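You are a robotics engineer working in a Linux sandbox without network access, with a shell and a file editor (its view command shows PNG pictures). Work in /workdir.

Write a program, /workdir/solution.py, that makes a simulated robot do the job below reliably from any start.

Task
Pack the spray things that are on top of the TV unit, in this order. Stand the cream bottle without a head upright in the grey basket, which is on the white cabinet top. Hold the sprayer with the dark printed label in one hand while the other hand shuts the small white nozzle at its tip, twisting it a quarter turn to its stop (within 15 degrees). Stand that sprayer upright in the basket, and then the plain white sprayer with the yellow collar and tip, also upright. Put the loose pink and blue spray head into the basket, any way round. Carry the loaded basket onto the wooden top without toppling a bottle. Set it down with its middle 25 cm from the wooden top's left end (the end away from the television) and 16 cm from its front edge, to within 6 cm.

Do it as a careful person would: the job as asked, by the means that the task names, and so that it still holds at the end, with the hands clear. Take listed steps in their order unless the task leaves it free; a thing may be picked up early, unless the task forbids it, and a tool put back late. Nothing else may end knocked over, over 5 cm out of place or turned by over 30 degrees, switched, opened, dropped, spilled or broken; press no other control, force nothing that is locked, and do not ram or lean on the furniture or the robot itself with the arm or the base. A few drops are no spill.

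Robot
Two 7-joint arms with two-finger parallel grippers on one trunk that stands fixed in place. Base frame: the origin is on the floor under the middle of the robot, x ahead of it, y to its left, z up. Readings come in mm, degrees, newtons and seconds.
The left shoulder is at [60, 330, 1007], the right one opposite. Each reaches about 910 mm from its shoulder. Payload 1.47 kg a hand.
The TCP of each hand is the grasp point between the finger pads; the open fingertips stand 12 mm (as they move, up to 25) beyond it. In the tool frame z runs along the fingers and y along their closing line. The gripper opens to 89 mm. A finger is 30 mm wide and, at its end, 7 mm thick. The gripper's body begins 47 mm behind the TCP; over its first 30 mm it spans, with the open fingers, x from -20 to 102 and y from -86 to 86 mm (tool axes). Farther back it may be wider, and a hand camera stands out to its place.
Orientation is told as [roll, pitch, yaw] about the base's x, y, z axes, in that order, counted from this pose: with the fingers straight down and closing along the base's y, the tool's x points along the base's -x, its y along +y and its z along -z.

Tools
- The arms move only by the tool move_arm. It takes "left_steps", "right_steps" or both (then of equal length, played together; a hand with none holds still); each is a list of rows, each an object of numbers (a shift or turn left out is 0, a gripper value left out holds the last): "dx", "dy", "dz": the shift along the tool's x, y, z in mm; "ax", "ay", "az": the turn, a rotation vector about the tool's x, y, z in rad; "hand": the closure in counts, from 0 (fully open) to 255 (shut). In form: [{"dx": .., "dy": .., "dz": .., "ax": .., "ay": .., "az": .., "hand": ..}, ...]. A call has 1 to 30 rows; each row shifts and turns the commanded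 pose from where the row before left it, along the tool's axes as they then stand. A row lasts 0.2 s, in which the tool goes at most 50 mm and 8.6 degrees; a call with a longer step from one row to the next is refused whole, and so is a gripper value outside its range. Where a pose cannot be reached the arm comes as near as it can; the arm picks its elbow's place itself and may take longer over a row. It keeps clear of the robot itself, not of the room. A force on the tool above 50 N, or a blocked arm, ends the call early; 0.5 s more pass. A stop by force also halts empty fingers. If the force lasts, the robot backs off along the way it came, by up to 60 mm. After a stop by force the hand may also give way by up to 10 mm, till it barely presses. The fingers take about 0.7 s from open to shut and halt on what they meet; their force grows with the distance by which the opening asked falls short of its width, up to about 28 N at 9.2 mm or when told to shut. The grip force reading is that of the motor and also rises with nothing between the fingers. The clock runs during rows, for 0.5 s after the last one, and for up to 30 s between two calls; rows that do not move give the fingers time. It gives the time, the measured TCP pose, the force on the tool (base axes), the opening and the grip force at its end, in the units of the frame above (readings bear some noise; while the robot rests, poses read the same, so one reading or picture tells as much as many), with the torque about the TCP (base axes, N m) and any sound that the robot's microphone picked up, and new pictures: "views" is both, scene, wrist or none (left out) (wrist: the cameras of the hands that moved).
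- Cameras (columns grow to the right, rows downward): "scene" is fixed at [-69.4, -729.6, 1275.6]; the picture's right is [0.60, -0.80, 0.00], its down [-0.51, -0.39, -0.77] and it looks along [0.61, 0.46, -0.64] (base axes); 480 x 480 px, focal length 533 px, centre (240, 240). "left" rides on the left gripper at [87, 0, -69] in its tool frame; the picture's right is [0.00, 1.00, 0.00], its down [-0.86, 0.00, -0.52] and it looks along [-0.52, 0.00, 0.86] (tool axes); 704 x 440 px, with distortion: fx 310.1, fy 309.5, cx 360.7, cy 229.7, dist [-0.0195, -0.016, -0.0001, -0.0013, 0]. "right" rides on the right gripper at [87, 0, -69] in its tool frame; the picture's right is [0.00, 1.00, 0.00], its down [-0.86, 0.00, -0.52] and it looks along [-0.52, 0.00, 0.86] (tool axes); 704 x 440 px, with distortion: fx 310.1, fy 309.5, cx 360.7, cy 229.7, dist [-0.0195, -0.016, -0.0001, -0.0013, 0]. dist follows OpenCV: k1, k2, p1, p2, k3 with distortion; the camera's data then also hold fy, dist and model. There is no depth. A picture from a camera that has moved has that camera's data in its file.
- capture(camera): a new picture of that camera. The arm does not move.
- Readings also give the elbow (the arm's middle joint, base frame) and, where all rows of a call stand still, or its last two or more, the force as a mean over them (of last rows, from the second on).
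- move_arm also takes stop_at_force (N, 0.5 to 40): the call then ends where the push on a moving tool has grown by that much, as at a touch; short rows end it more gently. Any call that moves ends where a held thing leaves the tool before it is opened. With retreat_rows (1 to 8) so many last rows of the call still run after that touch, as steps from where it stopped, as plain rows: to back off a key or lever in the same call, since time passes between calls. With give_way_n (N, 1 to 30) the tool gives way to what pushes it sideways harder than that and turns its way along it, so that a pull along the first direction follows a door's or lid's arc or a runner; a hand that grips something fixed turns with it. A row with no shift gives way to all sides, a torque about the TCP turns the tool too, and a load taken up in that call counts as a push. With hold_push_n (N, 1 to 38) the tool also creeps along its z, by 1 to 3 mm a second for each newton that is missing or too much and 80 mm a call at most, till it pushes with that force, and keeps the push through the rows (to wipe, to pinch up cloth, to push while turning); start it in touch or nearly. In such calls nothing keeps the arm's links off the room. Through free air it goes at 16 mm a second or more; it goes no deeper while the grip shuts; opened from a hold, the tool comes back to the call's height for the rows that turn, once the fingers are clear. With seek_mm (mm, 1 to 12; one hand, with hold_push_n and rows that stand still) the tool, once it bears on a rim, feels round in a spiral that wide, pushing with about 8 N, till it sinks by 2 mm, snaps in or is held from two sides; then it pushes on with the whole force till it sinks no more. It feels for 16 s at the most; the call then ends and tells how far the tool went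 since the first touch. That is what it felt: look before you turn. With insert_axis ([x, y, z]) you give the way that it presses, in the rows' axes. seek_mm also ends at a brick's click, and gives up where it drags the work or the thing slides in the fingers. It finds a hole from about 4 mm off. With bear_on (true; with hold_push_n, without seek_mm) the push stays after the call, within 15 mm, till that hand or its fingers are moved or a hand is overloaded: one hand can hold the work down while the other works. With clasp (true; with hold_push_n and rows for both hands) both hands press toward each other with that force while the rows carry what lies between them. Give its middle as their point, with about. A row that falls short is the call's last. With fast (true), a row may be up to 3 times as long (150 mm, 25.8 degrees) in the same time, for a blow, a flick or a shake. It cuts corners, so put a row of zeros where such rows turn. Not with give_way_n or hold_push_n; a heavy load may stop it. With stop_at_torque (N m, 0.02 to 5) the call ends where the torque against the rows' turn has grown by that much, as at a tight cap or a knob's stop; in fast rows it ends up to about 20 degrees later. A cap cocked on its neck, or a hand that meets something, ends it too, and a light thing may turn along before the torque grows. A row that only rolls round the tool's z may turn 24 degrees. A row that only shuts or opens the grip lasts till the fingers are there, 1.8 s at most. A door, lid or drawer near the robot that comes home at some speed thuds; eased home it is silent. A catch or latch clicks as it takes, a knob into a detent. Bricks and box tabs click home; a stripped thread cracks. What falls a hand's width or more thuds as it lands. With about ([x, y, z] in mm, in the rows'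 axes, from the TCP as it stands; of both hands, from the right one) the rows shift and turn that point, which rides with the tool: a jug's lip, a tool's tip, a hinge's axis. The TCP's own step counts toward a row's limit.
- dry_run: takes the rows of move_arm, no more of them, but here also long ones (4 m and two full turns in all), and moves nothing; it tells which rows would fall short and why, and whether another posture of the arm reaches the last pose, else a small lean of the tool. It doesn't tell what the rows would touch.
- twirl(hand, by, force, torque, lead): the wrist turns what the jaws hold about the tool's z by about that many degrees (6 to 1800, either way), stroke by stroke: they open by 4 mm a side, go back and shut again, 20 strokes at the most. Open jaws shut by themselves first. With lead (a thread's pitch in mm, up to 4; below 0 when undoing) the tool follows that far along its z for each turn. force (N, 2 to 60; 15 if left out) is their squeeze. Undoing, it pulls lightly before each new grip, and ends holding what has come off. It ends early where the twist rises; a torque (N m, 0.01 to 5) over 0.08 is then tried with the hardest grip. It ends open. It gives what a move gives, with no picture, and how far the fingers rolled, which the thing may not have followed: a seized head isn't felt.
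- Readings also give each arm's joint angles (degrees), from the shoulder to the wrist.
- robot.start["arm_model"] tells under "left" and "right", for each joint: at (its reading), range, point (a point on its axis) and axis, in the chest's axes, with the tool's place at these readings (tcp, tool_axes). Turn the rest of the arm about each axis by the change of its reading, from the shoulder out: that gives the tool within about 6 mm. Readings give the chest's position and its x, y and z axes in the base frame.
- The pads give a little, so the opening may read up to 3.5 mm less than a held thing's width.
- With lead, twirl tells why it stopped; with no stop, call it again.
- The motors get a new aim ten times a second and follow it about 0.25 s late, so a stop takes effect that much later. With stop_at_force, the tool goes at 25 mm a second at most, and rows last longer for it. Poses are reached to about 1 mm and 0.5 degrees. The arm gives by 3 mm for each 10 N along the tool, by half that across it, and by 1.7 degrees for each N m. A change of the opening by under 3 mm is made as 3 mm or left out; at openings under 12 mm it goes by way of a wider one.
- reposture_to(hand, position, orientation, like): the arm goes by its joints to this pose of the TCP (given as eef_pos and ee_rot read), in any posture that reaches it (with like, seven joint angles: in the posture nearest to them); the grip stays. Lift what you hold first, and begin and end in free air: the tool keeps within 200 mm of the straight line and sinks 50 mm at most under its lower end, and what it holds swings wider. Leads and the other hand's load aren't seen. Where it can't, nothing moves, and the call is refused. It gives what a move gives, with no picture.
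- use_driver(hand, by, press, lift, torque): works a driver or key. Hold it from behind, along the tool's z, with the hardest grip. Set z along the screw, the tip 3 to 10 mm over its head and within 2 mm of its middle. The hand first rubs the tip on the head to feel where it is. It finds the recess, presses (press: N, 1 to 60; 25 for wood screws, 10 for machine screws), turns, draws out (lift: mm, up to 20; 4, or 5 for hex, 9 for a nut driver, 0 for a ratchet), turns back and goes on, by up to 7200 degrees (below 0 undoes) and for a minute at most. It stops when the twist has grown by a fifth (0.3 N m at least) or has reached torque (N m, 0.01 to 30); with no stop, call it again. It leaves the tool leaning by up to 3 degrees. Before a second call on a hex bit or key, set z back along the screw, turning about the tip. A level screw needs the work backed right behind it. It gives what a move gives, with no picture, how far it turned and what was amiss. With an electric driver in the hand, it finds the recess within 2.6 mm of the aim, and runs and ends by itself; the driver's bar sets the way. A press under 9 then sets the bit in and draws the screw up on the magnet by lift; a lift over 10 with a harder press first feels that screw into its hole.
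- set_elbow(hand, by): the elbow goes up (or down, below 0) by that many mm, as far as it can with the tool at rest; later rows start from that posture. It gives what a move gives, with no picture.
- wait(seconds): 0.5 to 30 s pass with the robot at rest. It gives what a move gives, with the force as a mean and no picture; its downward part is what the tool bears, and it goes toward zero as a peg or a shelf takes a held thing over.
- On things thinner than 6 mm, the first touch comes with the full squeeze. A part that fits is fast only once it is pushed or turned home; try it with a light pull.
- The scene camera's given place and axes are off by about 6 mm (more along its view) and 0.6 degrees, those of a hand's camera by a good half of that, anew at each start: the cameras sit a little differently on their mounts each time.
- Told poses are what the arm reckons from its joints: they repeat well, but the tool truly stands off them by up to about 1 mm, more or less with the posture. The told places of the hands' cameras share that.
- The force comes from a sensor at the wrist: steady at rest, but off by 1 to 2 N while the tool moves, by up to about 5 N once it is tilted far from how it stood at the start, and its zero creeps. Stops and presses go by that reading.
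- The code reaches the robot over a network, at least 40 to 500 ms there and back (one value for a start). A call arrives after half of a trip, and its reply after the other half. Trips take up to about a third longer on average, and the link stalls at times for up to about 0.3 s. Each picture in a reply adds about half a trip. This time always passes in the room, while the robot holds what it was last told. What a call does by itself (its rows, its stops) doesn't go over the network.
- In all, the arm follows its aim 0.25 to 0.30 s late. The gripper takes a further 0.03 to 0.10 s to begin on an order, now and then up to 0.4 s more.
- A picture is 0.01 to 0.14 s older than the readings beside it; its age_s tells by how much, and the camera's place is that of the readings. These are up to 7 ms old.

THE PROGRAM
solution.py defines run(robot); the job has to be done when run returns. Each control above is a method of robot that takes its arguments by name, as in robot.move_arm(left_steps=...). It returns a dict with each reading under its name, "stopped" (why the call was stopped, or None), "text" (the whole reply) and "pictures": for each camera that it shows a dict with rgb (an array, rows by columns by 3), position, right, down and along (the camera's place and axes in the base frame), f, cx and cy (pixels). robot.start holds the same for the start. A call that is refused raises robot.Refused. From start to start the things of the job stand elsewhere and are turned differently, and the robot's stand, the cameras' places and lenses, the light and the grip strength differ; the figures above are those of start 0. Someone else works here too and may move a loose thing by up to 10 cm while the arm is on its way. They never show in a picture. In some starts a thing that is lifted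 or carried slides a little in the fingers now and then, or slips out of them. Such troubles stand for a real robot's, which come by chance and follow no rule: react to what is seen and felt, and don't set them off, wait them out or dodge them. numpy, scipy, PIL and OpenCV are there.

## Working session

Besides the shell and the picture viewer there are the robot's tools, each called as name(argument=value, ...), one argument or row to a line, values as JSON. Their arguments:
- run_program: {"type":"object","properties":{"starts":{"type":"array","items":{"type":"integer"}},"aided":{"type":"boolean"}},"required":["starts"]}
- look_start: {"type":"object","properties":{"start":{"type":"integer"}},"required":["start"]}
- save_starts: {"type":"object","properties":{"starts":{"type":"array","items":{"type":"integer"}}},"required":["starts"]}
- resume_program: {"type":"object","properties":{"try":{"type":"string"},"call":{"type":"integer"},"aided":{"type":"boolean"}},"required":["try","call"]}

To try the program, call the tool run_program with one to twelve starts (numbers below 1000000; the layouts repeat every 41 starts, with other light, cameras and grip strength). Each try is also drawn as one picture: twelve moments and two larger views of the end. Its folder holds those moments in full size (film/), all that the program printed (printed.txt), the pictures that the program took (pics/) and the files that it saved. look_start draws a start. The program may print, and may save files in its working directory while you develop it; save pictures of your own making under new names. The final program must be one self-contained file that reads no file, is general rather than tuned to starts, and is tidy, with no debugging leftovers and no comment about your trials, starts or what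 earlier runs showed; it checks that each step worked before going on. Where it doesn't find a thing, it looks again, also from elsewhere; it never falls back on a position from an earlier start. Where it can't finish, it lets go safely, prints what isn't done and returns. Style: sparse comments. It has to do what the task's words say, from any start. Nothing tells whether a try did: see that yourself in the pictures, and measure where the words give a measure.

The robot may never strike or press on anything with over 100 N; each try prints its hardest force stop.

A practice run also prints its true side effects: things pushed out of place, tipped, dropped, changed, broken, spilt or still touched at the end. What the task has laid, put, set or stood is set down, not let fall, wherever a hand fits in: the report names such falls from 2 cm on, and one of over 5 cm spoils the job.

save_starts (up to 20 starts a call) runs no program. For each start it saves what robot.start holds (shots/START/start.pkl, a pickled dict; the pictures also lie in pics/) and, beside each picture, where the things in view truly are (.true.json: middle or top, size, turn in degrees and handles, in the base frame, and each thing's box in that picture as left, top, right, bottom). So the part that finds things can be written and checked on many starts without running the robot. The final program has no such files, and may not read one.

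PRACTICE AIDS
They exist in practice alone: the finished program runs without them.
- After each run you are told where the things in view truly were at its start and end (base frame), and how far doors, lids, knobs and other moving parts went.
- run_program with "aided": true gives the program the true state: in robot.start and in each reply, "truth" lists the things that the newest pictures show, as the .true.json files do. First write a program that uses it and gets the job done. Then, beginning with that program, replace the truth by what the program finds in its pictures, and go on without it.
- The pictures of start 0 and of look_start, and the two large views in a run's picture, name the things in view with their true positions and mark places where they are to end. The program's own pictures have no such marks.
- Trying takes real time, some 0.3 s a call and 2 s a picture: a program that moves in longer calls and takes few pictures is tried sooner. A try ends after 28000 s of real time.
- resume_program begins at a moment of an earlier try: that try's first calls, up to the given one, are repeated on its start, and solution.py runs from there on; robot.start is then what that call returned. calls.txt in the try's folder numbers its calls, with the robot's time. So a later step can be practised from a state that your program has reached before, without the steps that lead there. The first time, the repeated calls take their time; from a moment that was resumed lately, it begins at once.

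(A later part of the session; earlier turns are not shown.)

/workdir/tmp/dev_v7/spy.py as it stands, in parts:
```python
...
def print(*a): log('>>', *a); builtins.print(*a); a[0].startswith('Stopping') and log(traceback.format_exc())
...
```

View /workdir/runs/048_start3075/film.png

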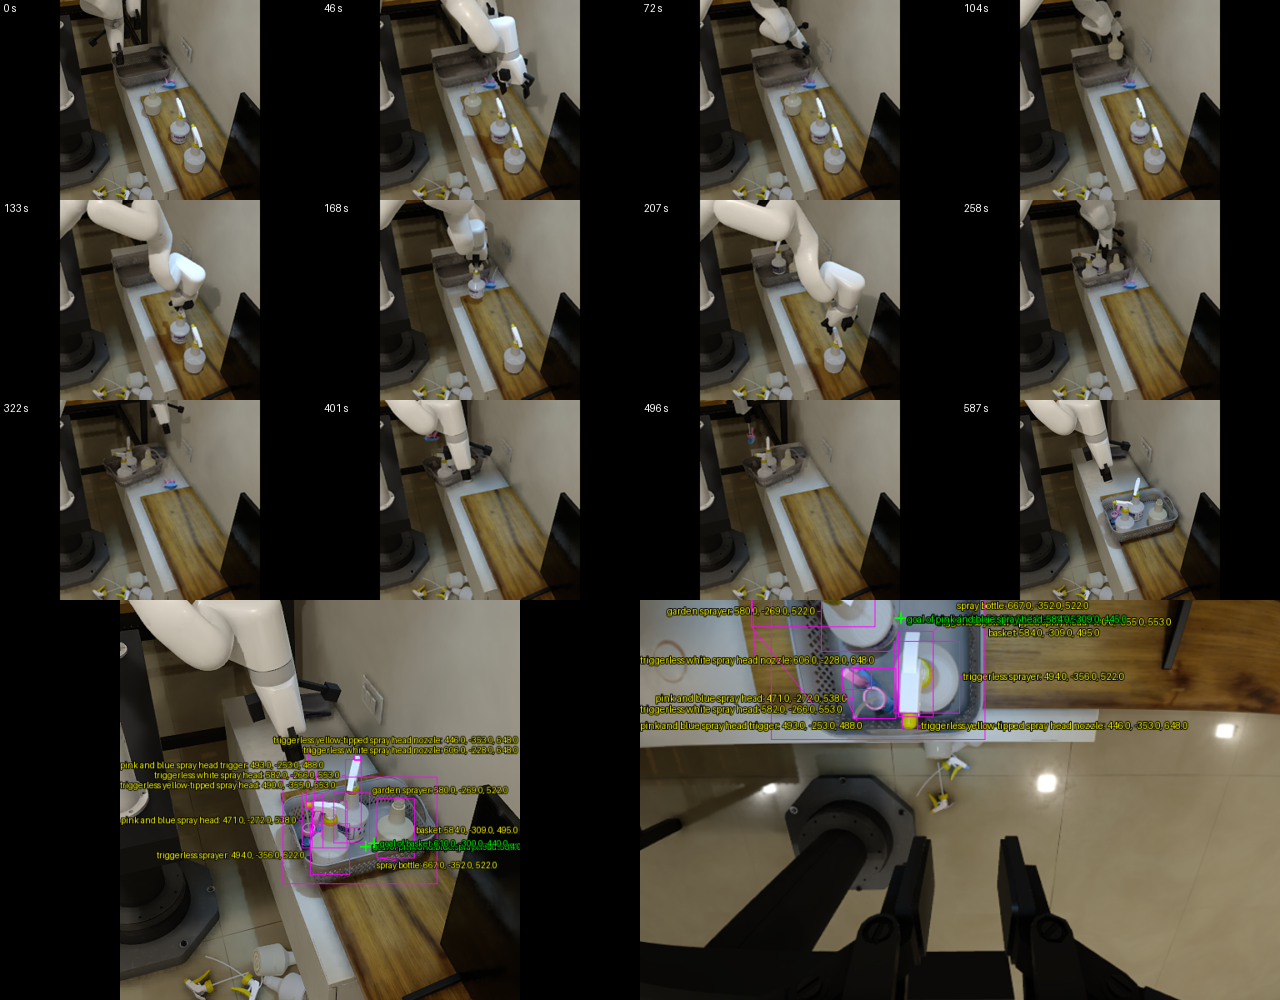

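View /workdir/tmp/m.png

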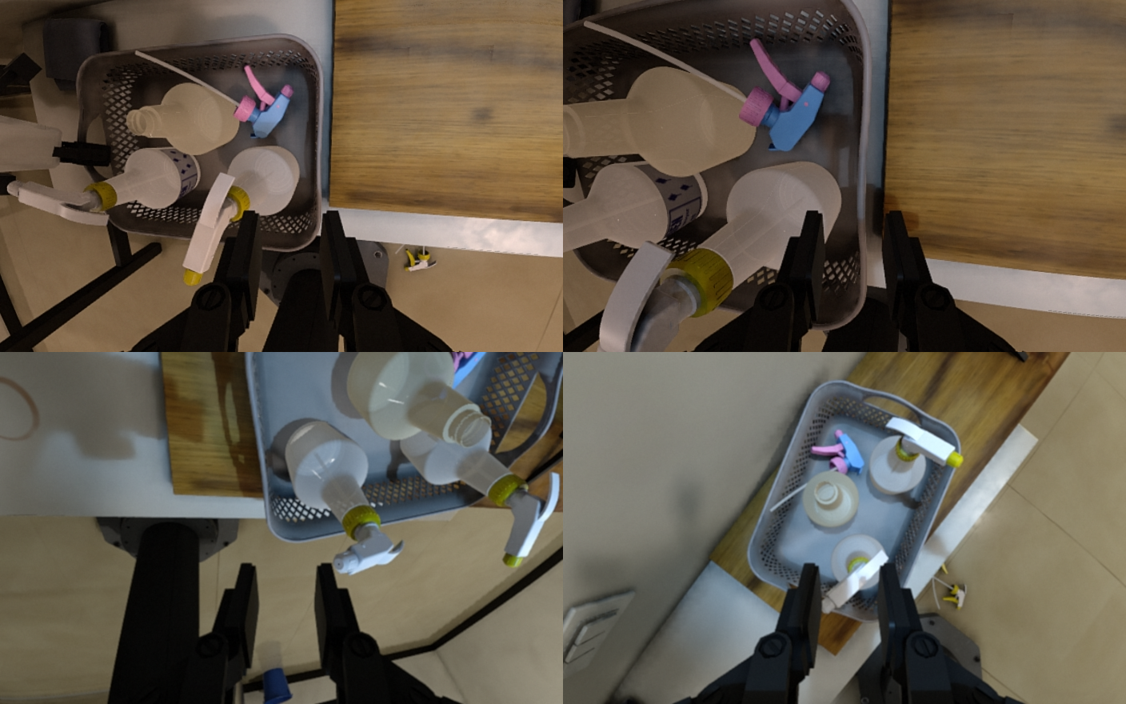

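run_program(
  starts=[3129,3094,3095,3097,3101,3103],
)

```text
start 3129: the program ran to its end; ended at 421 s after 199 calls; force stops 0; side effects: none; picture: runs/049_start3129/film.png
truly, at the start (base frame, mm): spray bottle middle [600.0, -212.0, 519.0], turned -90.0 degrees; grey basket top [623.0, 177.0, 423.0], turned -16.0 degrees; garden sprayer middle [600.0, -362.0, 519.0], turned -90.0 degrees; triggerless white spray head nozzle middle [600.0, -314.0, 645.0], turned to 90.0 degrees (shut 0.0, open 90.0); triggerless sprayer middle [600.0, -532.0, 519.0], turned -90.0 degrees; pink and blue spray head middle [746.0, 40.0, 524.0], turned 21.0 degrees; basket middle [623.0, 177.0, 473.0], turned -16.0 degrees; wooden tv unit top top [660.0, -290.0, 442.0], turned -90.0 degrees; ceiling light switch middle [803.0, 132.0, 625.0], turned to 6.0 degrees (shut -6.0, open 6.0); wall lights switch middle [803.0, 101.0, 625.0], turned to 6.0 degrees (shut -6.0, open 6.0); tv light switch middle [803.0, 70.0, 625.0], turned to 6.0 degrees (shut -6.0, open 6.0); triggerless white spray head middle [600.0, -358.0, 550.0], turned -90.0 degrees; triggerless yellow-tipped spray head nozzle middle [600.0, -484.0, 645.0], turned to 90.0 degrees (shut 0.0, open 90.0); pink and blue spray head trigger middle [720.0, 11.0, 481.0], turned to -0.0 degrees (shut 0.0, open 20.0); triggerless yellow-tipped spray head middle [600.0, -528.0, 550.0], turned -90.0 degrees; pink and blue spray head nozzle middle [700.0, -7.0, 458.0], turned to 90.0 degrees (shut 0.0, open 90.0)
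truly, at the end (base frame, mm): spray bottle middle [635.0, -212.0, 522.0], turned -35.0 degrees; grey basket top [635.0, -258.0, 445.0], turned 0.0 degrees; garden sprayer middle [722.0, -304.0, 522.0], turned -118.0 degrees; triggerless white spray head nozzle middle [745.0, -261.0, 648.0], turned to 0.0 degrees (shut 0.0, open 90.0); triggerless sprayer middle [552.0, -303.0, 522.0], turned -70.0 degrees; pink and blue spray head middle [745.0, -214.0, 538.0], turned -44.0 degrees; basket middle [635.0, -258.0, 495.0], turned 0.0 degrees; wooden tv unit top top [660.0, -290.0, 442.0], turned -90.0 degrees; triggerless yellow-tipped spray head nozzle middle [535.0, -257.0, 648.0], turned to 90.0 degrees (shut 0.0, open 90.0); triggerless yellow-tipped spray head middle [551.0, -300.0, 553.0], turned -70.0 degrees; triggerless white spray head middle [724.0, -301.0, 553.0], turned -118.0 degrees
truly, parts that move: triggerless white spray head nozzle turns from 0 (shut) to 90 (open) degrees: 90 at the start, -0 to 90 on the way, 0 at the end; ceiling light switch turns from -6 (shut) to 6 (open) degrees: 6 at the start, 6 to 6 on the way, 6 at the end; wall lights switch turns from -6 (shut) to 6 (open) degrees: 6 at the start, 6 to 6 on the way, 6 at the end; tv light switch turns from -6 (shut) to 6 (open) degrees: 6 at the start, 6 to 6 on the way, 6 at the end; triggerless yellow-tipped spray head nozzle turns from 0 (shut) to 90 (open) degrees: 90 at the start, 90 to 90 on the way, 90 at the end; pink and blue spray head trigger turns from 0 (shut) to 20 (open) degrees: -0 at the start, -0 to -0 on the way, -0 at the end; pink and blue spray head nozzle turns from 0 (shut) to 90 (open) degrees: 90 at the start, 90 to 90 on the way, 90 at the end; right white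 drawer slides from 0 (shut) to 260 (open) mm: 0 at the start, 0 to 0 on the way, 0 at the end
Setback: the basket was in the way of the pink and blue spray head.
All done.

start 3094: the program ran to its end; ended at 371 s after 189 calls; force stops 0; side effects: none; picture: runs/049_start3094/film.png
truly, at the start (base frame, mm): spray bottle middle [542.0, -121.0, 519.0], turned 89.0 degrees; grey basket top [542.0, 109.0, 423.0], turned -174.0 degrees; garden sprayer middle [500.0, -378.0, 519.0], turned -90.0 degrees; triggerless white spray head nozzle middle [500.0, -329.0, 645.0], turned to 90.0 degrees (shut 0.0, open 90.0); triggerless sprayer middle [500.0, -548.0, 519.0], turned -90.0 degrees; pink and blue spray head middle [643.0, -12.0, 526.0], turned 73.0 degrees; basket middle [542.0, 109.0, 473.0], turned -174.0 degrees; wooden tv unit top top [560.0, -340.0, 442.0], turned -90.0 degrees; wall lights switch middle [703.0, 51.0, 625.0], turned to 6.0 degrees (shut -6.0, open 6.0); tv light switch middle [703.0, 20.0, 625.0], turned to 6.0 degrees (shut -6.0, open 6.0); ceiling light switch middle [703.0, 82.0, 625.0], turned to 6.0 degrees (shut -6.0, open 6.0); triggerless white spray head middle [500.0, -374.0, 550.0], turned -90.0 degrees; triggerless yellow-tipped spray head nozzle middle [500.0, -499.0, 645.0], turned to 90.0 degrees (shut 0.0, open 90.0); triggerless yellow-tipped spray head middle [500.0, -544.0, 550.0], turned -90.0 degrees; pink and blue spray head trigger middle [634.0, -47.0, 481.0], turned to -0.0 degrees (shut 0.0, open 20.0)
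truly, at the end (base frame, mm): spray bottle middle [621.0, -344.0, 522.0], turned 95.0 degrees; grey basket top [536.0, -304.0, 445.0], turned -180.0 degrees; garden sprayer middle [540.0, -270.0, 522.0], turned -127.0 degrees; triggerless white spray head nozzle middle [570.0, -231.0, 648.0], turned to 0.0 degrees (shut 0.0, open 90.0); triggerless sprayer middle [452.0, -353.0, 522.0], turned -23.0 degrees; pink and blue spray head middle [447.0, -281.0, 538.0], turned -100.0 degrees; basket middle [536.0, -304.0, 495.0], turned -180.0 degrees; wooden tv unit top top [560.0, -340.0, 442.0], turned -90.0 degrees; triggerless yellow-tipped spray head nozzle middle [407.0, -334.0, 648.0], turned to 90.0 degrees (shut 0.0, open 90.0); triggerless yellow-tipped spray head middle [449.0, -352.0, 553.0], turned -23.0 degrees; triggerless white spray head middle [542.0, -267.0, 553.0], turned -127.0 degrees; pink and blue spray head trigger middle [452.0, -252.0, 488.0], turned to -0.0 degrees (shut 0.0, open 20.0)
truly, parts that move: triggerless white spray head nozzle turns from 0 (shut) to 90 (open) degrees: 90 at the start, -0 to 90 on the way, 0 at the end; wall lights switch turns from -6 (shut) to 6 (open) degrees: 6 at the start, 6 to 6 on the way, 6 at the end; tv light switch turns from -6 (shut) to 6 (open) degrees: 6 at the start, 6 to 6 on the way, 6 at the end; ceiling light switch turns from -6 (shut) to 6 (open) degrees: 6 at the start, 6 to 6 on the way, 6 at the end; triggerless yellow-tipped spray head nozzle turns from 0 (shut) to 90 (open) degrees: 90 at the start, 90 to 90 on the way, 90 at the end; pink and blue spray head trigger turns from 0 (shut) to 20 (open) degrees: -0 at the start, -0 to -0 on the way, -0 at the end; pink and blue spray head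 nozzle turns from 0 (shut) to 90 (open) degrees: 90 at the start, 90 to 90 on the way, 90 at the end; right white drawer slides from 0 (shut) to 260 (open) mm: 0 at the start, 0 to 0 on the way, 0 at the end
All done.

start 3095: the program ran to its end; ended at 342 s after 166 calls; force stops 0; side effects: none; picture: runs/049_start3095/film.png
truly, at the start (base frame, mm): spray bottle middle [517.0, -170.0, 519.0], turned -90.0 degrees; grey basket top [570.0, 111.0, 423.0], turned -90.0 degrees; garden sprayer middle [517.0, -320.0, 519.0], turned -90.0 degrees; triggerless white spray head nozzle middle [517.0, -272.0, 645.0], turned to 90.0 degrees (shut 0.0, open 90.0); triggerless sprayer middle [517.0, -490.0, 519.0], turned -90.0 degrees; pink and blue spray head middle [724.0, -84.0, 535.0], turned -16.0 degrees; basket middle [570.0, 111.0, 473.0], turned -90.0 degrees; wooden tv unit top top [610.0, -340.0, 442.0], turned -90.0 degrees; triggerless yellow-tipped spray head nozzle middle [517.0, -442.0, 645.0], turned to 90.0 degrees (shut 0.0, open 90.0); triggerless white spray head middle [517.0, -316.0, 550.0], turned -90.0 degrees; ceiling light switch middle [753.0, 82.0, 625.0], turned to 6.0 degrees (shut -6.0, open 6.0); wall lights switch middle [753.0, 51.0, 625.0], turned to 6.0 degrees (shut -6.0, open 6.0); tv light switch middle [753.0, 20.0, 625.0], turned to 6.0 degrees (shut -6.0, open 6.0); triggerless yellow-tipped spray head middle [517.0, -486.0, 550.0], turned -90.0 degrees
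truly, at the end (base frame, mm): spray bottle middle [639.0, -290.0, 522.0], turned -40.0 degrees; grey basket top [601.0, -300.0, 445.0], turned -75.0 degrees; garden sprayer middle [536.0, -229.0, 522.0], turned -105.0 degrees; triggerless white spray head nozzle middle [549.0, -182.0, 648.0], turned to 0.0 degrees (shut 0.0, open 90.0); triggerless sprayer middle [582.0, -390.0, 522.0], turned -12.0 degrees; pink and blue spray head middle [687.0, -376.0, 538.0], turned 14.0 degrees; basket middle [601.0, -300.0, 495.0], turned -75.0 degrees; wooden tv unit top top [610.0, -340.0, 442.0], turned -90.0 degrees; triggerless yellow-tipped spray head nozzle middle [535.0, -379.0, 648.0], turned to 90.0 degrees (shut 0.0, open 90.0); triggerless yellow-tipped spray head middle [579.0, -389.0, 553.0], turned -12.0 degrees; triggerless white spray head middle [537.0, -225.0, 553.0], turned -105.0 degrees
truly, parts that move: triggerless white spray head nozzle turns from 0 (shut) to 90 (open) degrees: 90 at the start, -0 to 90 on the way, 0 at the end; triggerless yellow-tipped spray head nozzle turns from 0 (shut) to 90 (open) degrees: 90 at the start, 90 to 90 on the way, 90 at the end; ceiling light switch turns from -6 (shut) to 6 (open) degrees: 6 at the start, 6 to 6 on the way, 6 at the end; wall lights switch turns from -6 (shut) to 6 (open) degrees: 6 at the start, 6 to 6 on the way, 6 at the end; tv light switch turns from -6 (shut) to 6 (open) degrees: 6 at the start, 6 to 6 on the way, 6 at the end; pink and blue spray head trigger turns from 0 (shut) to 20 (open) degrees: -0 at the start, -0 to -0 on the way, -0 at the end; pink and blue spray head nozzle turns from 0 (shut) to 90 (open) degrees: 90 at the start, 90 to 90 on the way, 90 at the end
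All done.

start 3097: the program ran to its end; ended at 351 s after 166 calls; force stops 0; side effects: none; picture: runs/049_start3097/film.png
truly, at the start (base frame, mm): spray bottle middle [470.0, -177.0, 519.0], turned -91.0 degrees; grey basket top [476.0, 102.0, 423.0], turned -14.0 degrees; garden sprayer middle [500.0, -378.0, 519.0], turned -90.0 degrees; triggerless white spray head nozzle middle [500.0, -329.0, 645.0], turned to 90.0 degrees (shut 0.0, open 90.0); triggerless sprayer middle [500.0, -548.0, 519.0], turned -90.0 degrees; pink and blue spray head middle [644.0, 18.0, 513.0], turned 86.0 degrees; basket middle [476.0, 102.0, 473.0], turned -14.0 degrees; wooden tv unit top top [560.0, -340.0, 442.0], turned -90.0 degrees; triggerless white spray head middle [500.0, -374.0, 550.0], turned -90.0 degrees; triggerless yellow-tipped spray head nozzle middle [500.0, -499.0, 645.0], turned to 90.0 degrees (shut 0.0, open 90.0); tv light switch middle [703.0, 21.0, 625.0], turned to 6.0 degrees (shut -6.0, open 6.0); wall lights switch middle [703.0, 52.0, 625.0], turned to 6.0 degrees (shut -6.0, open 6.0); ceiling light switch middle [703.0, 83.0, 625.0], turned to 6.0 degrees (shut -6.0, open 6.0); triggerless yellow-tipped spray head middle [500.0, -544.0, 550.0], turned -90.0 degrees; pink and blue spray head trigger middle [642.0, -12.0, 463.0], turned to -0.0 degrees (shut 0.0, open 20.0)
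truly, at the end (base frame, mm): spray bottle middle [537.0, -261.0, 522.0], turned -62.0 degrees; grey basket top [539.0, -306.0, 445.0], turned 0.0 degrees; garden sprayer middle [622.0, -348.0, 522.0], turned -105.0 degrees; triggerless white spray head nozzle middle [635.0, -301.0, 648.0], turned to 0.0 degrees (shut 0.0, open 90.0); triggerless sprayer middle [453.0, -348.0, 522.0], turned 1.0 degrees; pink and blue spray head middle [622.0, -245.0, 538.0], turned 133.0 degrees; basket middle [539.0, -306.0, 495.0], turned 0.0 degrees; wooden tv unit top top [560.0, -340.0, 442.0], turned -90.0 degrees; triggerless yellow-tipped spray head nozzle middle [404.0, -349.0, 648.0], turned to 90.0 degrees (shut 0.0, open 90.0); triggerless yellow-tipped spray head middle [449.0, -348.0, 553.0], turned 1.0 degrees; triggerless white spray head middle [623.0, -344.0, 553.0], turned -105.0 degrees
truly, parts that move: triggerless white spray head nozzle turns from 0 (shut) to 90 (open) degrees: 90 at the start, -0 to 90 on the way, 0 at the end; triggerless yellow-tipped spray head nozzle turns from 0 (shut) to 90 (open) degrees: 90 at the start, 90 to 90 on the way, 90 at the end; tv light switch turns from -6 (shut) to 6 (open) degrees: 6 at the start, 6 to 6 on the way, 6 at the end; wall lights switch turns from -6 (shut) to 6 (open) degrees: 6 at the start, 6 to 6 on the way, 6 at the end; ceiling light switch turns from -6 (shut) to 6 (open) degrees: 6 at the start, 6 to 6 on the way, 6 at the end; pink and blue spray head trigger turns from 0 (shut) to 20 (open) degrees: -0 at the start, -0 to -0 on the way, -0 at the end; pink and blue spray head nozzle turns from 0 (shut) to 90 (open) degrees: 90 at the start, 90 to 90 on the way, 90 at the end; left white drawer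 slides from 0 (shut) to 260 (open) mm: 0 at the start, 0 to 0 on the way, 0 at the end
All done.

start 3101: the program ran to its end; ended at 462 s after 243 calls; force stops 0; side effects: none; picture: runs/049_start3101/film.png
truly, at the start (base frame, mm): spray bottle middle [600.0, -131.0, 519.0], turned -90.0 degrees; grey basket top [640.0, 159.0, 423.0], turned 1.0 degrees; garden sprayer middle [600.0, -281.0, 519.0], turned -90.0 degrees; triggerless white spray head nozzle middle [600.0, -233.0, 645.0], turned to 90.0 degrees (shut 0.0, open 90.0); triggerless sprayer middle [600.0, -451.0, 519.0], turned -90.0 degrees; pink and blue spray head middle [730.0, 19.0, 513.0], turned 91.0 degrees; basket middle [640.0, 159.0, 473.0], turned 1.0 degrees; wooden tv unit top top [660.0, -340.0, 442.0], turned -90.0 degrees; ceiling light switch middle [803.0, 82.0, 625.0], turned to 6.0 degrees (shut -6.0, open 6.0); wall lights switch middle [803.0, 51.0, 625.0], turned to 6.0 degrees (shut -6.0, open 6.0); tv light switch middle [803.0, 20.0, 625.0], turned to 6.0 degrees (shut -6.0, open 6.0); triggerless white spray head middle [600.0, -277.0, 550.0], turned -90.0 degrees; triggerless yellow-tipped spray head nozzle middle [600.0, -403.0, 645.0], turned to 90.0 degrees (shut 0.0, open 90.0); triggerless yellow-tipped spray head middle [600.0, -447.0, 550.0], turned -90.0 degrees; pink and blue spray head trigger middle [730.0, -10.0, 463.0], turned to -0.0 degrees (shut 0.0, open 20.0)
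truly, at the end (base frame, mm): spray bottle middle [720.0, -347.0, 522.0], turned -65.0 degrees; grey basket top [637.0, -306.0, 445.0], turned 0.0 degrees; garden sprayer middle [637.0, -265.0, 522.0], turned -135.0 degrees; triggerless white spray head nozzle middle [671.0, -230.0, 648.0], turned to 0.0 degrees (shut 0.0, open 90.0); triggerless sprayer middle [553.0, -350.0, 522.0], turned -77.0 degrees; pink and blue spray head middle [540.0, -244.0, 538.0], turned 118.0 degrees; basket middle [637.0, -306.0, 495.0], turned 0.0 degrees; wooden tv unit top top [660.0, -340.0, 442.0], turned -90.0 degrees; triggerless yellow-tipped spray head nozzle middle [542.0, -303.0, 648.0], turned to 90.0 degrees (shut 0.0, open 90.0); triggerless yellow-tipped spray head middle [552.0, -347.0, 553.0], turned -77.0 degrees; triggerless white spray head middle [640.0, -262.0, 553.0], turned -135.0 degrees; pink and blue spray head trigger middle [554.0, -270.0, 488.0], turned to -0.0 degrees (shut 0.0, open 20.0)
truly, parts that move: triggerless white spray head nozzle turns from 0 (shut) to 90 (open) degrees: 90 at the start, -0 to 90 on the way, 0 at the end; ceiling light switch turns from -6 (shut) to 6 (open) degrees: 6 at the start, 6 to 6 on the way, 6 at the end; wall lights switch turns from -6 (shut) to 6 (open) degrees: 6 at the start, 6 to 6 on the way, 6 at the end; tv light switch turns from -6 (shut) to 6 (open) degrees: 6 at the start, 6 to 6 on the way, 6 at the end; triggerless yellow-tipped spray head nozzle turns from 0 (shut) to 90 (open) degrees: 90 at the start, 90 to 90 on the way, 90 at the end; pink and blue spray head trigger turns from 0 (shut) to 20 (open) degrees: -0 at the start, -0 to -0 on the way, -0 at the end; pink and blue spray head nozzle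 turns from 0 (shut) to 90 (open) degrees: 90 at the start, 90 to 90 on the way, 90 at the end; left white drawer slides from 0 (shut) to 260 (open) mm: 0 at the start, 0 to 0 on the way, 0 at the end
Setback: the nozzle is not shut yet, so the sprayer is gripped anew.
Setback: the hand did not close well on the pink and blue spray head.
All done.

start 3103: the program ran to its end; ended at 412 s after 211 calls; force stops 0; side effects: none; picture: runs/049_start3103/film.png
truly, at the start (base frame, mm): spray bottle middle [548.0, -187.0, 519.0], turned 95.0 degrees; grey basket top [538.0, 98.0, 423.0], turned 149.0 degrees; garden sprayer middle [550.0, -398.0, 519.0], turned -90.0 degrees; triggerless white spray head nozzle middle [550.0, -350.0, 645.0], turned to 90.0 degrees (shut 0.0, open 90.0); triggerless sprayer middle [550.0, -568.0, 519.0], turned -90.0 degrees; pink and blue spray head middle [695.0, 15.0, 513.0], turned 50.0 degrees; basket middle [538.0, 98.0, 473.0], turned 149.0 degrees; wooden tv unit top top [610.0, -340.0, 442.0], turned -90.0 degrees; triggerless white spray head middle [550.0, -394.0, 550.0], turned -90.0 degrees; ceiling light switch middle [753.0, 82.0, 625.0], turned to 6.0 degrees (shut -6.0, open 6.0); wall lights switch middle [753.0, 51.0, 625.0], turned to 6.0 degrees (shut -6.0, open 6.0); tv light switch middle [753.0, 20.0, 625.0], turned to 6.0 degrees (shut -6.0, open 6.0); triggerless yellow-tipped spray head nozzle middle [550.0, -520.0, 645.0], turned to 90.0 degrees (shut 0.0, open 90.0); triggerless yellow-tipped spray head middle [550.0, -564.0, 550.0], turned -90.0 degrees; pink and blue spray head trigger middle [676.0, -8.0, 463.0], turned to -0.0 degrees (shut 0.0, open 20.0)
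truly, at the end (base frame, mm): spray bottle middle [587.0, -264.0, 522.0], turned 164.0 degrees; grey basket top [587.0, -303.0, 445.0], turned -180.0 degrees; garden sprayer middle [671.0, -347.0, 522.0], turned -103.0 degrees; triggerless white spray head nozzle middle [682.0, -300.0, 648.0], turned to 0.0 degrees (shut 0.0, open 90.0); triggerless sprayer middle [499.0, -345.0, 522.0], turned 31.0 degrees; pink and blue spray head middle [490.0, -269.0, 538.0], turned -118.0 degrees; basket middle [587.0, -303.0, 495.0], turned -180.0 degrees; wooden tv unit top top [610.0, -340.0, 442.0], turned -90.0 degrees; triggerless yellow-tipped spray head nozzle middle [457.0, -370.0, 648.0], turned to 90.0 degrees (shut 0.0, open 90.0); triggerless yellow-tipped spray head middle [496.0, -347.0, 553.0], turned 31.0 degrees; triggerless white spray head middle [672.0, -344.0, 553.0], turned -103.0 degrees; pink and blue spray head trigger middle [504.0, -242.0, 488.0], turned to -0.0 degrees (shut 0.0, open 20.0)
truly, parts that move: triggerless white spray head nozzle turns from 0 (shut) to 90 (open) degrees: 90 at the start, -0 to 90 on the way, 0 at the end; ceiling light switch turns from -6 (shut) to 6 (open) degrees: 6 at the start, 6 to 6 on the way, 6 at the end; wall lights switch turns from -6 (shut) to 6 (open) degrees: 6 at the start, 6 to 6 on the way, 6 at the end; tv light switch turns from -6 (shut) to 6 (open) degrees: 6 at the start, 6 to 6 on the way, 6 at the end; triggerless yellow-tipped spray head nozzle turns from 0 (shut) to 90 (open) degrees: 90 at the start, 90 to 90 on the way, 90 at the end; pink and blue spray head trigger turns from 0 (shut) to 20 (open) degrees: -0 at the start, -0 to -0 on the way, -0 at the end; pink and blue spray head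 nozzle turns from 0 (shut) to 90 (open) degrees: 90 at the start, 90 to 90 on the way, 90 at the end; left white drawer slides from 0 (shut) to 260 (open) mm: 0 at the start, 0 to 0 on the way, 0 at the end
Setback: the basket may have moved.
All done.
```

```bash
cd /workdir
python3 - <<'EOF'
import numpy as np
T={3079:((560,-340),(552,-307,105),(586,-290),(487,-238),(536,-401),(638,-306)),
3075:((610,-340),(584,-309,1),(667,-352),(580,-269),(494,-356),(471,-272)),
3080:((610,-390),(584,-356,0),(581,-317),(497,-402),(670,-396),(666,-291)),
3089:((610,-340),(588,-307,-179),(671,-346),(586,-267),(502,-350),(516,-250)),
3091:((610,-340),(596,-306,-104),(635,-313),(576,-209),(534,-379),(603,-379)),
3129:((660,-290),(635,-258,0),(635,-212),(722,-304),(552,-303),(745,-214)),
3094:((560,-340),(536,-304,-180),(621,-344),(540,-270),(452,-353),(447,-281)),
3095:((610,-340),(601,-300,-75),(639,-290),(536,-229),(582,-390),(687,-376)),
3097:((560,-340),(539,-306,0),(537,-261),(622,-348),(453,-348),(622,-245)),
3101:((660,-340),(637,-306,0),(720,-347),(637,-265),(553,-350),(540,-244)),
3103:((610,-340),(587,-303,-180),(587,-264),(671,-347),(499,-345),(490,-269))}
for s,(W,b,*things) in T.items():
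    a=np.radians(b[2]); R=np.array([[np.cos(a),np.sin(a)],[-np.sin(a),np.cos(a)]])
    L=np.array([R@(np.array(t)-b[:2]) for t in things])
    print(s,'off goal %.0f mm'%np.hypot(b[0]-W[0],b[1]-W[1]-40),'all over basket floor',bool((np.abs(L)<[138,96]).all()))
EOF
md5sum solution.py runs/049_start3101/solution.py runs/048_start3079/solution.py; python3 dev/lint.py solution.py -u; grep -n "^import\|^from" solution.py; echo "-- file/aid use:"; grep -nE "open\(|pickle|truth|np\.load|imread|imwrite|\.save|sleep" solution.py; echo "-- comments:"; grep -n "#" solution.py | cut -c1-120; echo "-- words:"; grep -niE "trial|earlier run|start [0-9]|debug|todo|layout" solution.py; echo "-- prints:"; grep -n "print(" solution.py; tail -32 solution.py
```

```text
3079 off goal 11 mm all over basket floor True
3075 off goal 28 mm all over basket floor True
3080 off goal 27 mm all over basket floor True
3089 off goal 23 mm all over basket floor True
3091 off goal 15 mm all over basket floor True
3129 off goal 26 mm all over basket floor True
3094 off goal 24 mm all over basket floor True
3095 off goal 9 mm all over basket floor True
3097 off goal 22 mm all over basket floor True
3101 off goal 24 mm all over basket floor True
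3103 off goal 23 mm all over basket floor True
a67fa19b013185ea3ff12e481deafc7a  solution.py
a67fa19b013185ea3ff12e481deafc7a  runs/049_start3101/solution.py
a67fa19b013185ea3ff12e481deafc7a  runs/048_start3079/solution.py
no such attribute: set()
long lines: []
1:import contextlib
2:import copy
3:import functools
4:import itertools
5:from dataclasses import dataclass
7:import cv2
8:import numpy as np
9:from scipy import ndimage
10:from scipy.sparse.csgraph import dijkstra
11:from scipy.spatial import ConvexHull
12:from scipy.spatial.distance import cdist
13:from scipy.spatial.transform import Rotation
-- file/aid use:
-- comments:
29:# ---------------------------------------------------------------- geometry
161:# ---------------------------------------------------------------- kinematics
253:# ---------------------------------------------------------------- shapes (mm)
405:# ---------------------------------------------------------------- pictures
553:# ---------------------------------------------------------------- finding things
607:# ---------------------------------------------------------------- clearance
758:# ---------------------------------------------------------------- arms
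1058:# ---------------------------------------------------------------- planning
1115:    # A sprayer's head would hook the fingers on a slanting way out.
1430:# ---------------------------------------------------------------- fitting outlines
1486:        # The loose head may also roll about its round tube or collar.
1609:        # A label's print may look pink too, so what lies behind a bottle does not count.
1669:# ---------------------------------------------------------------- looking
1783:            # One sprayer may have been taken for the other, so both are sought anew.
1800:            # A basket that was pushed along one of its sides still matches fairly well.
1868:# ---------------------------------------------------------------- the job
2174:        except Exception as trouble:  # Whatever went wrong, the hands are still emptied and cleared.
-- words:
-- prints:
1896:                print(f"Setback: {mishap}.")
1912:                print("Setback: the nozzle is not shut yet, so the sprayer is gripped anew.")
2175:            print(f"Stopping: {trouble}.")
2177:    print("Not done: " + ", ".join(left) + "." if left else "All done.")
            if arm.load:
                self.set_down(arm)
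        except Mishap:
            self.lower([arm], self.taken_by.grips)
        arm.park()

    def undone(self):
        steps = {f"packing {name}": self.scene.packed(name) for name in PACKING}
        steps.update({"shutting the nozzle": self.nozzle_shut, "carrying the basket": self.delivered()})
        return [step for step, done in steps.items() if not done]

    def work(self):
        """Does the steps in their order, and again where the last look finds one undone."""
        self.repeat(self.lookout.survey)
        for _ in range(4):
            for name in PACKING:
                self.repeat(self.pack, name)
            for step in (self.lookout.review, self.deliver, self.lookout.review):
                self.repeat(step)
            if not self.undone():
                return


def run(robot):
    job = Job(robot)
    for stage in (job.work, *(functools.partial(job.clear, arm) for arm in job.arms)):
        try:
            stage()
        except Exception as trouble:  # Whatever went wrong, the hands are still emptied and cleared.
            print(f"Stopping: {trouble}.")
    left = job.undone()
    print("Not done: " + ", ".join(left) + "." if left else "All done.")
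```

View /workdir/runs/049_start3101/film.png

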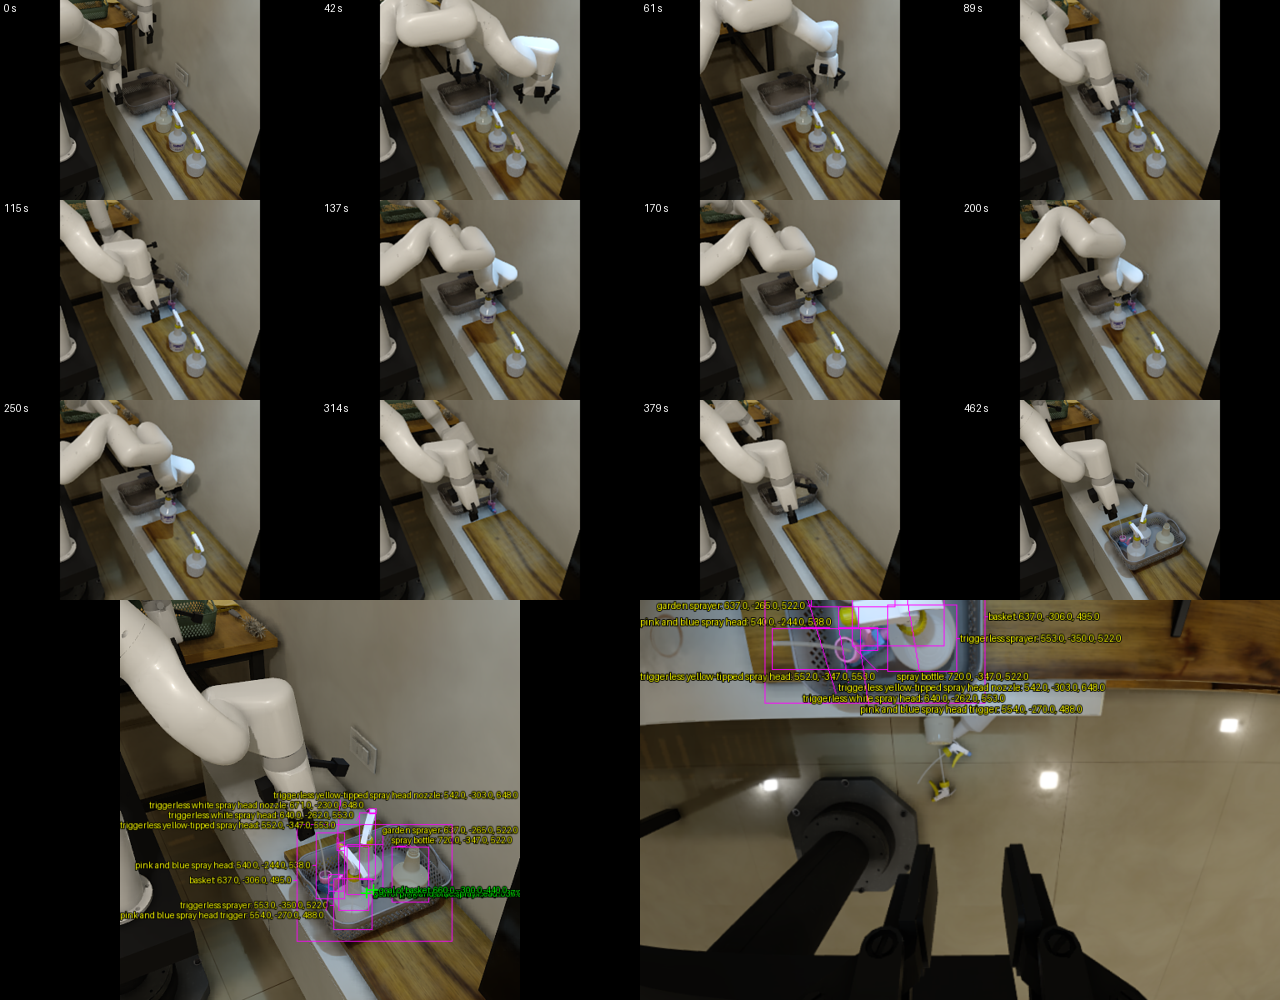

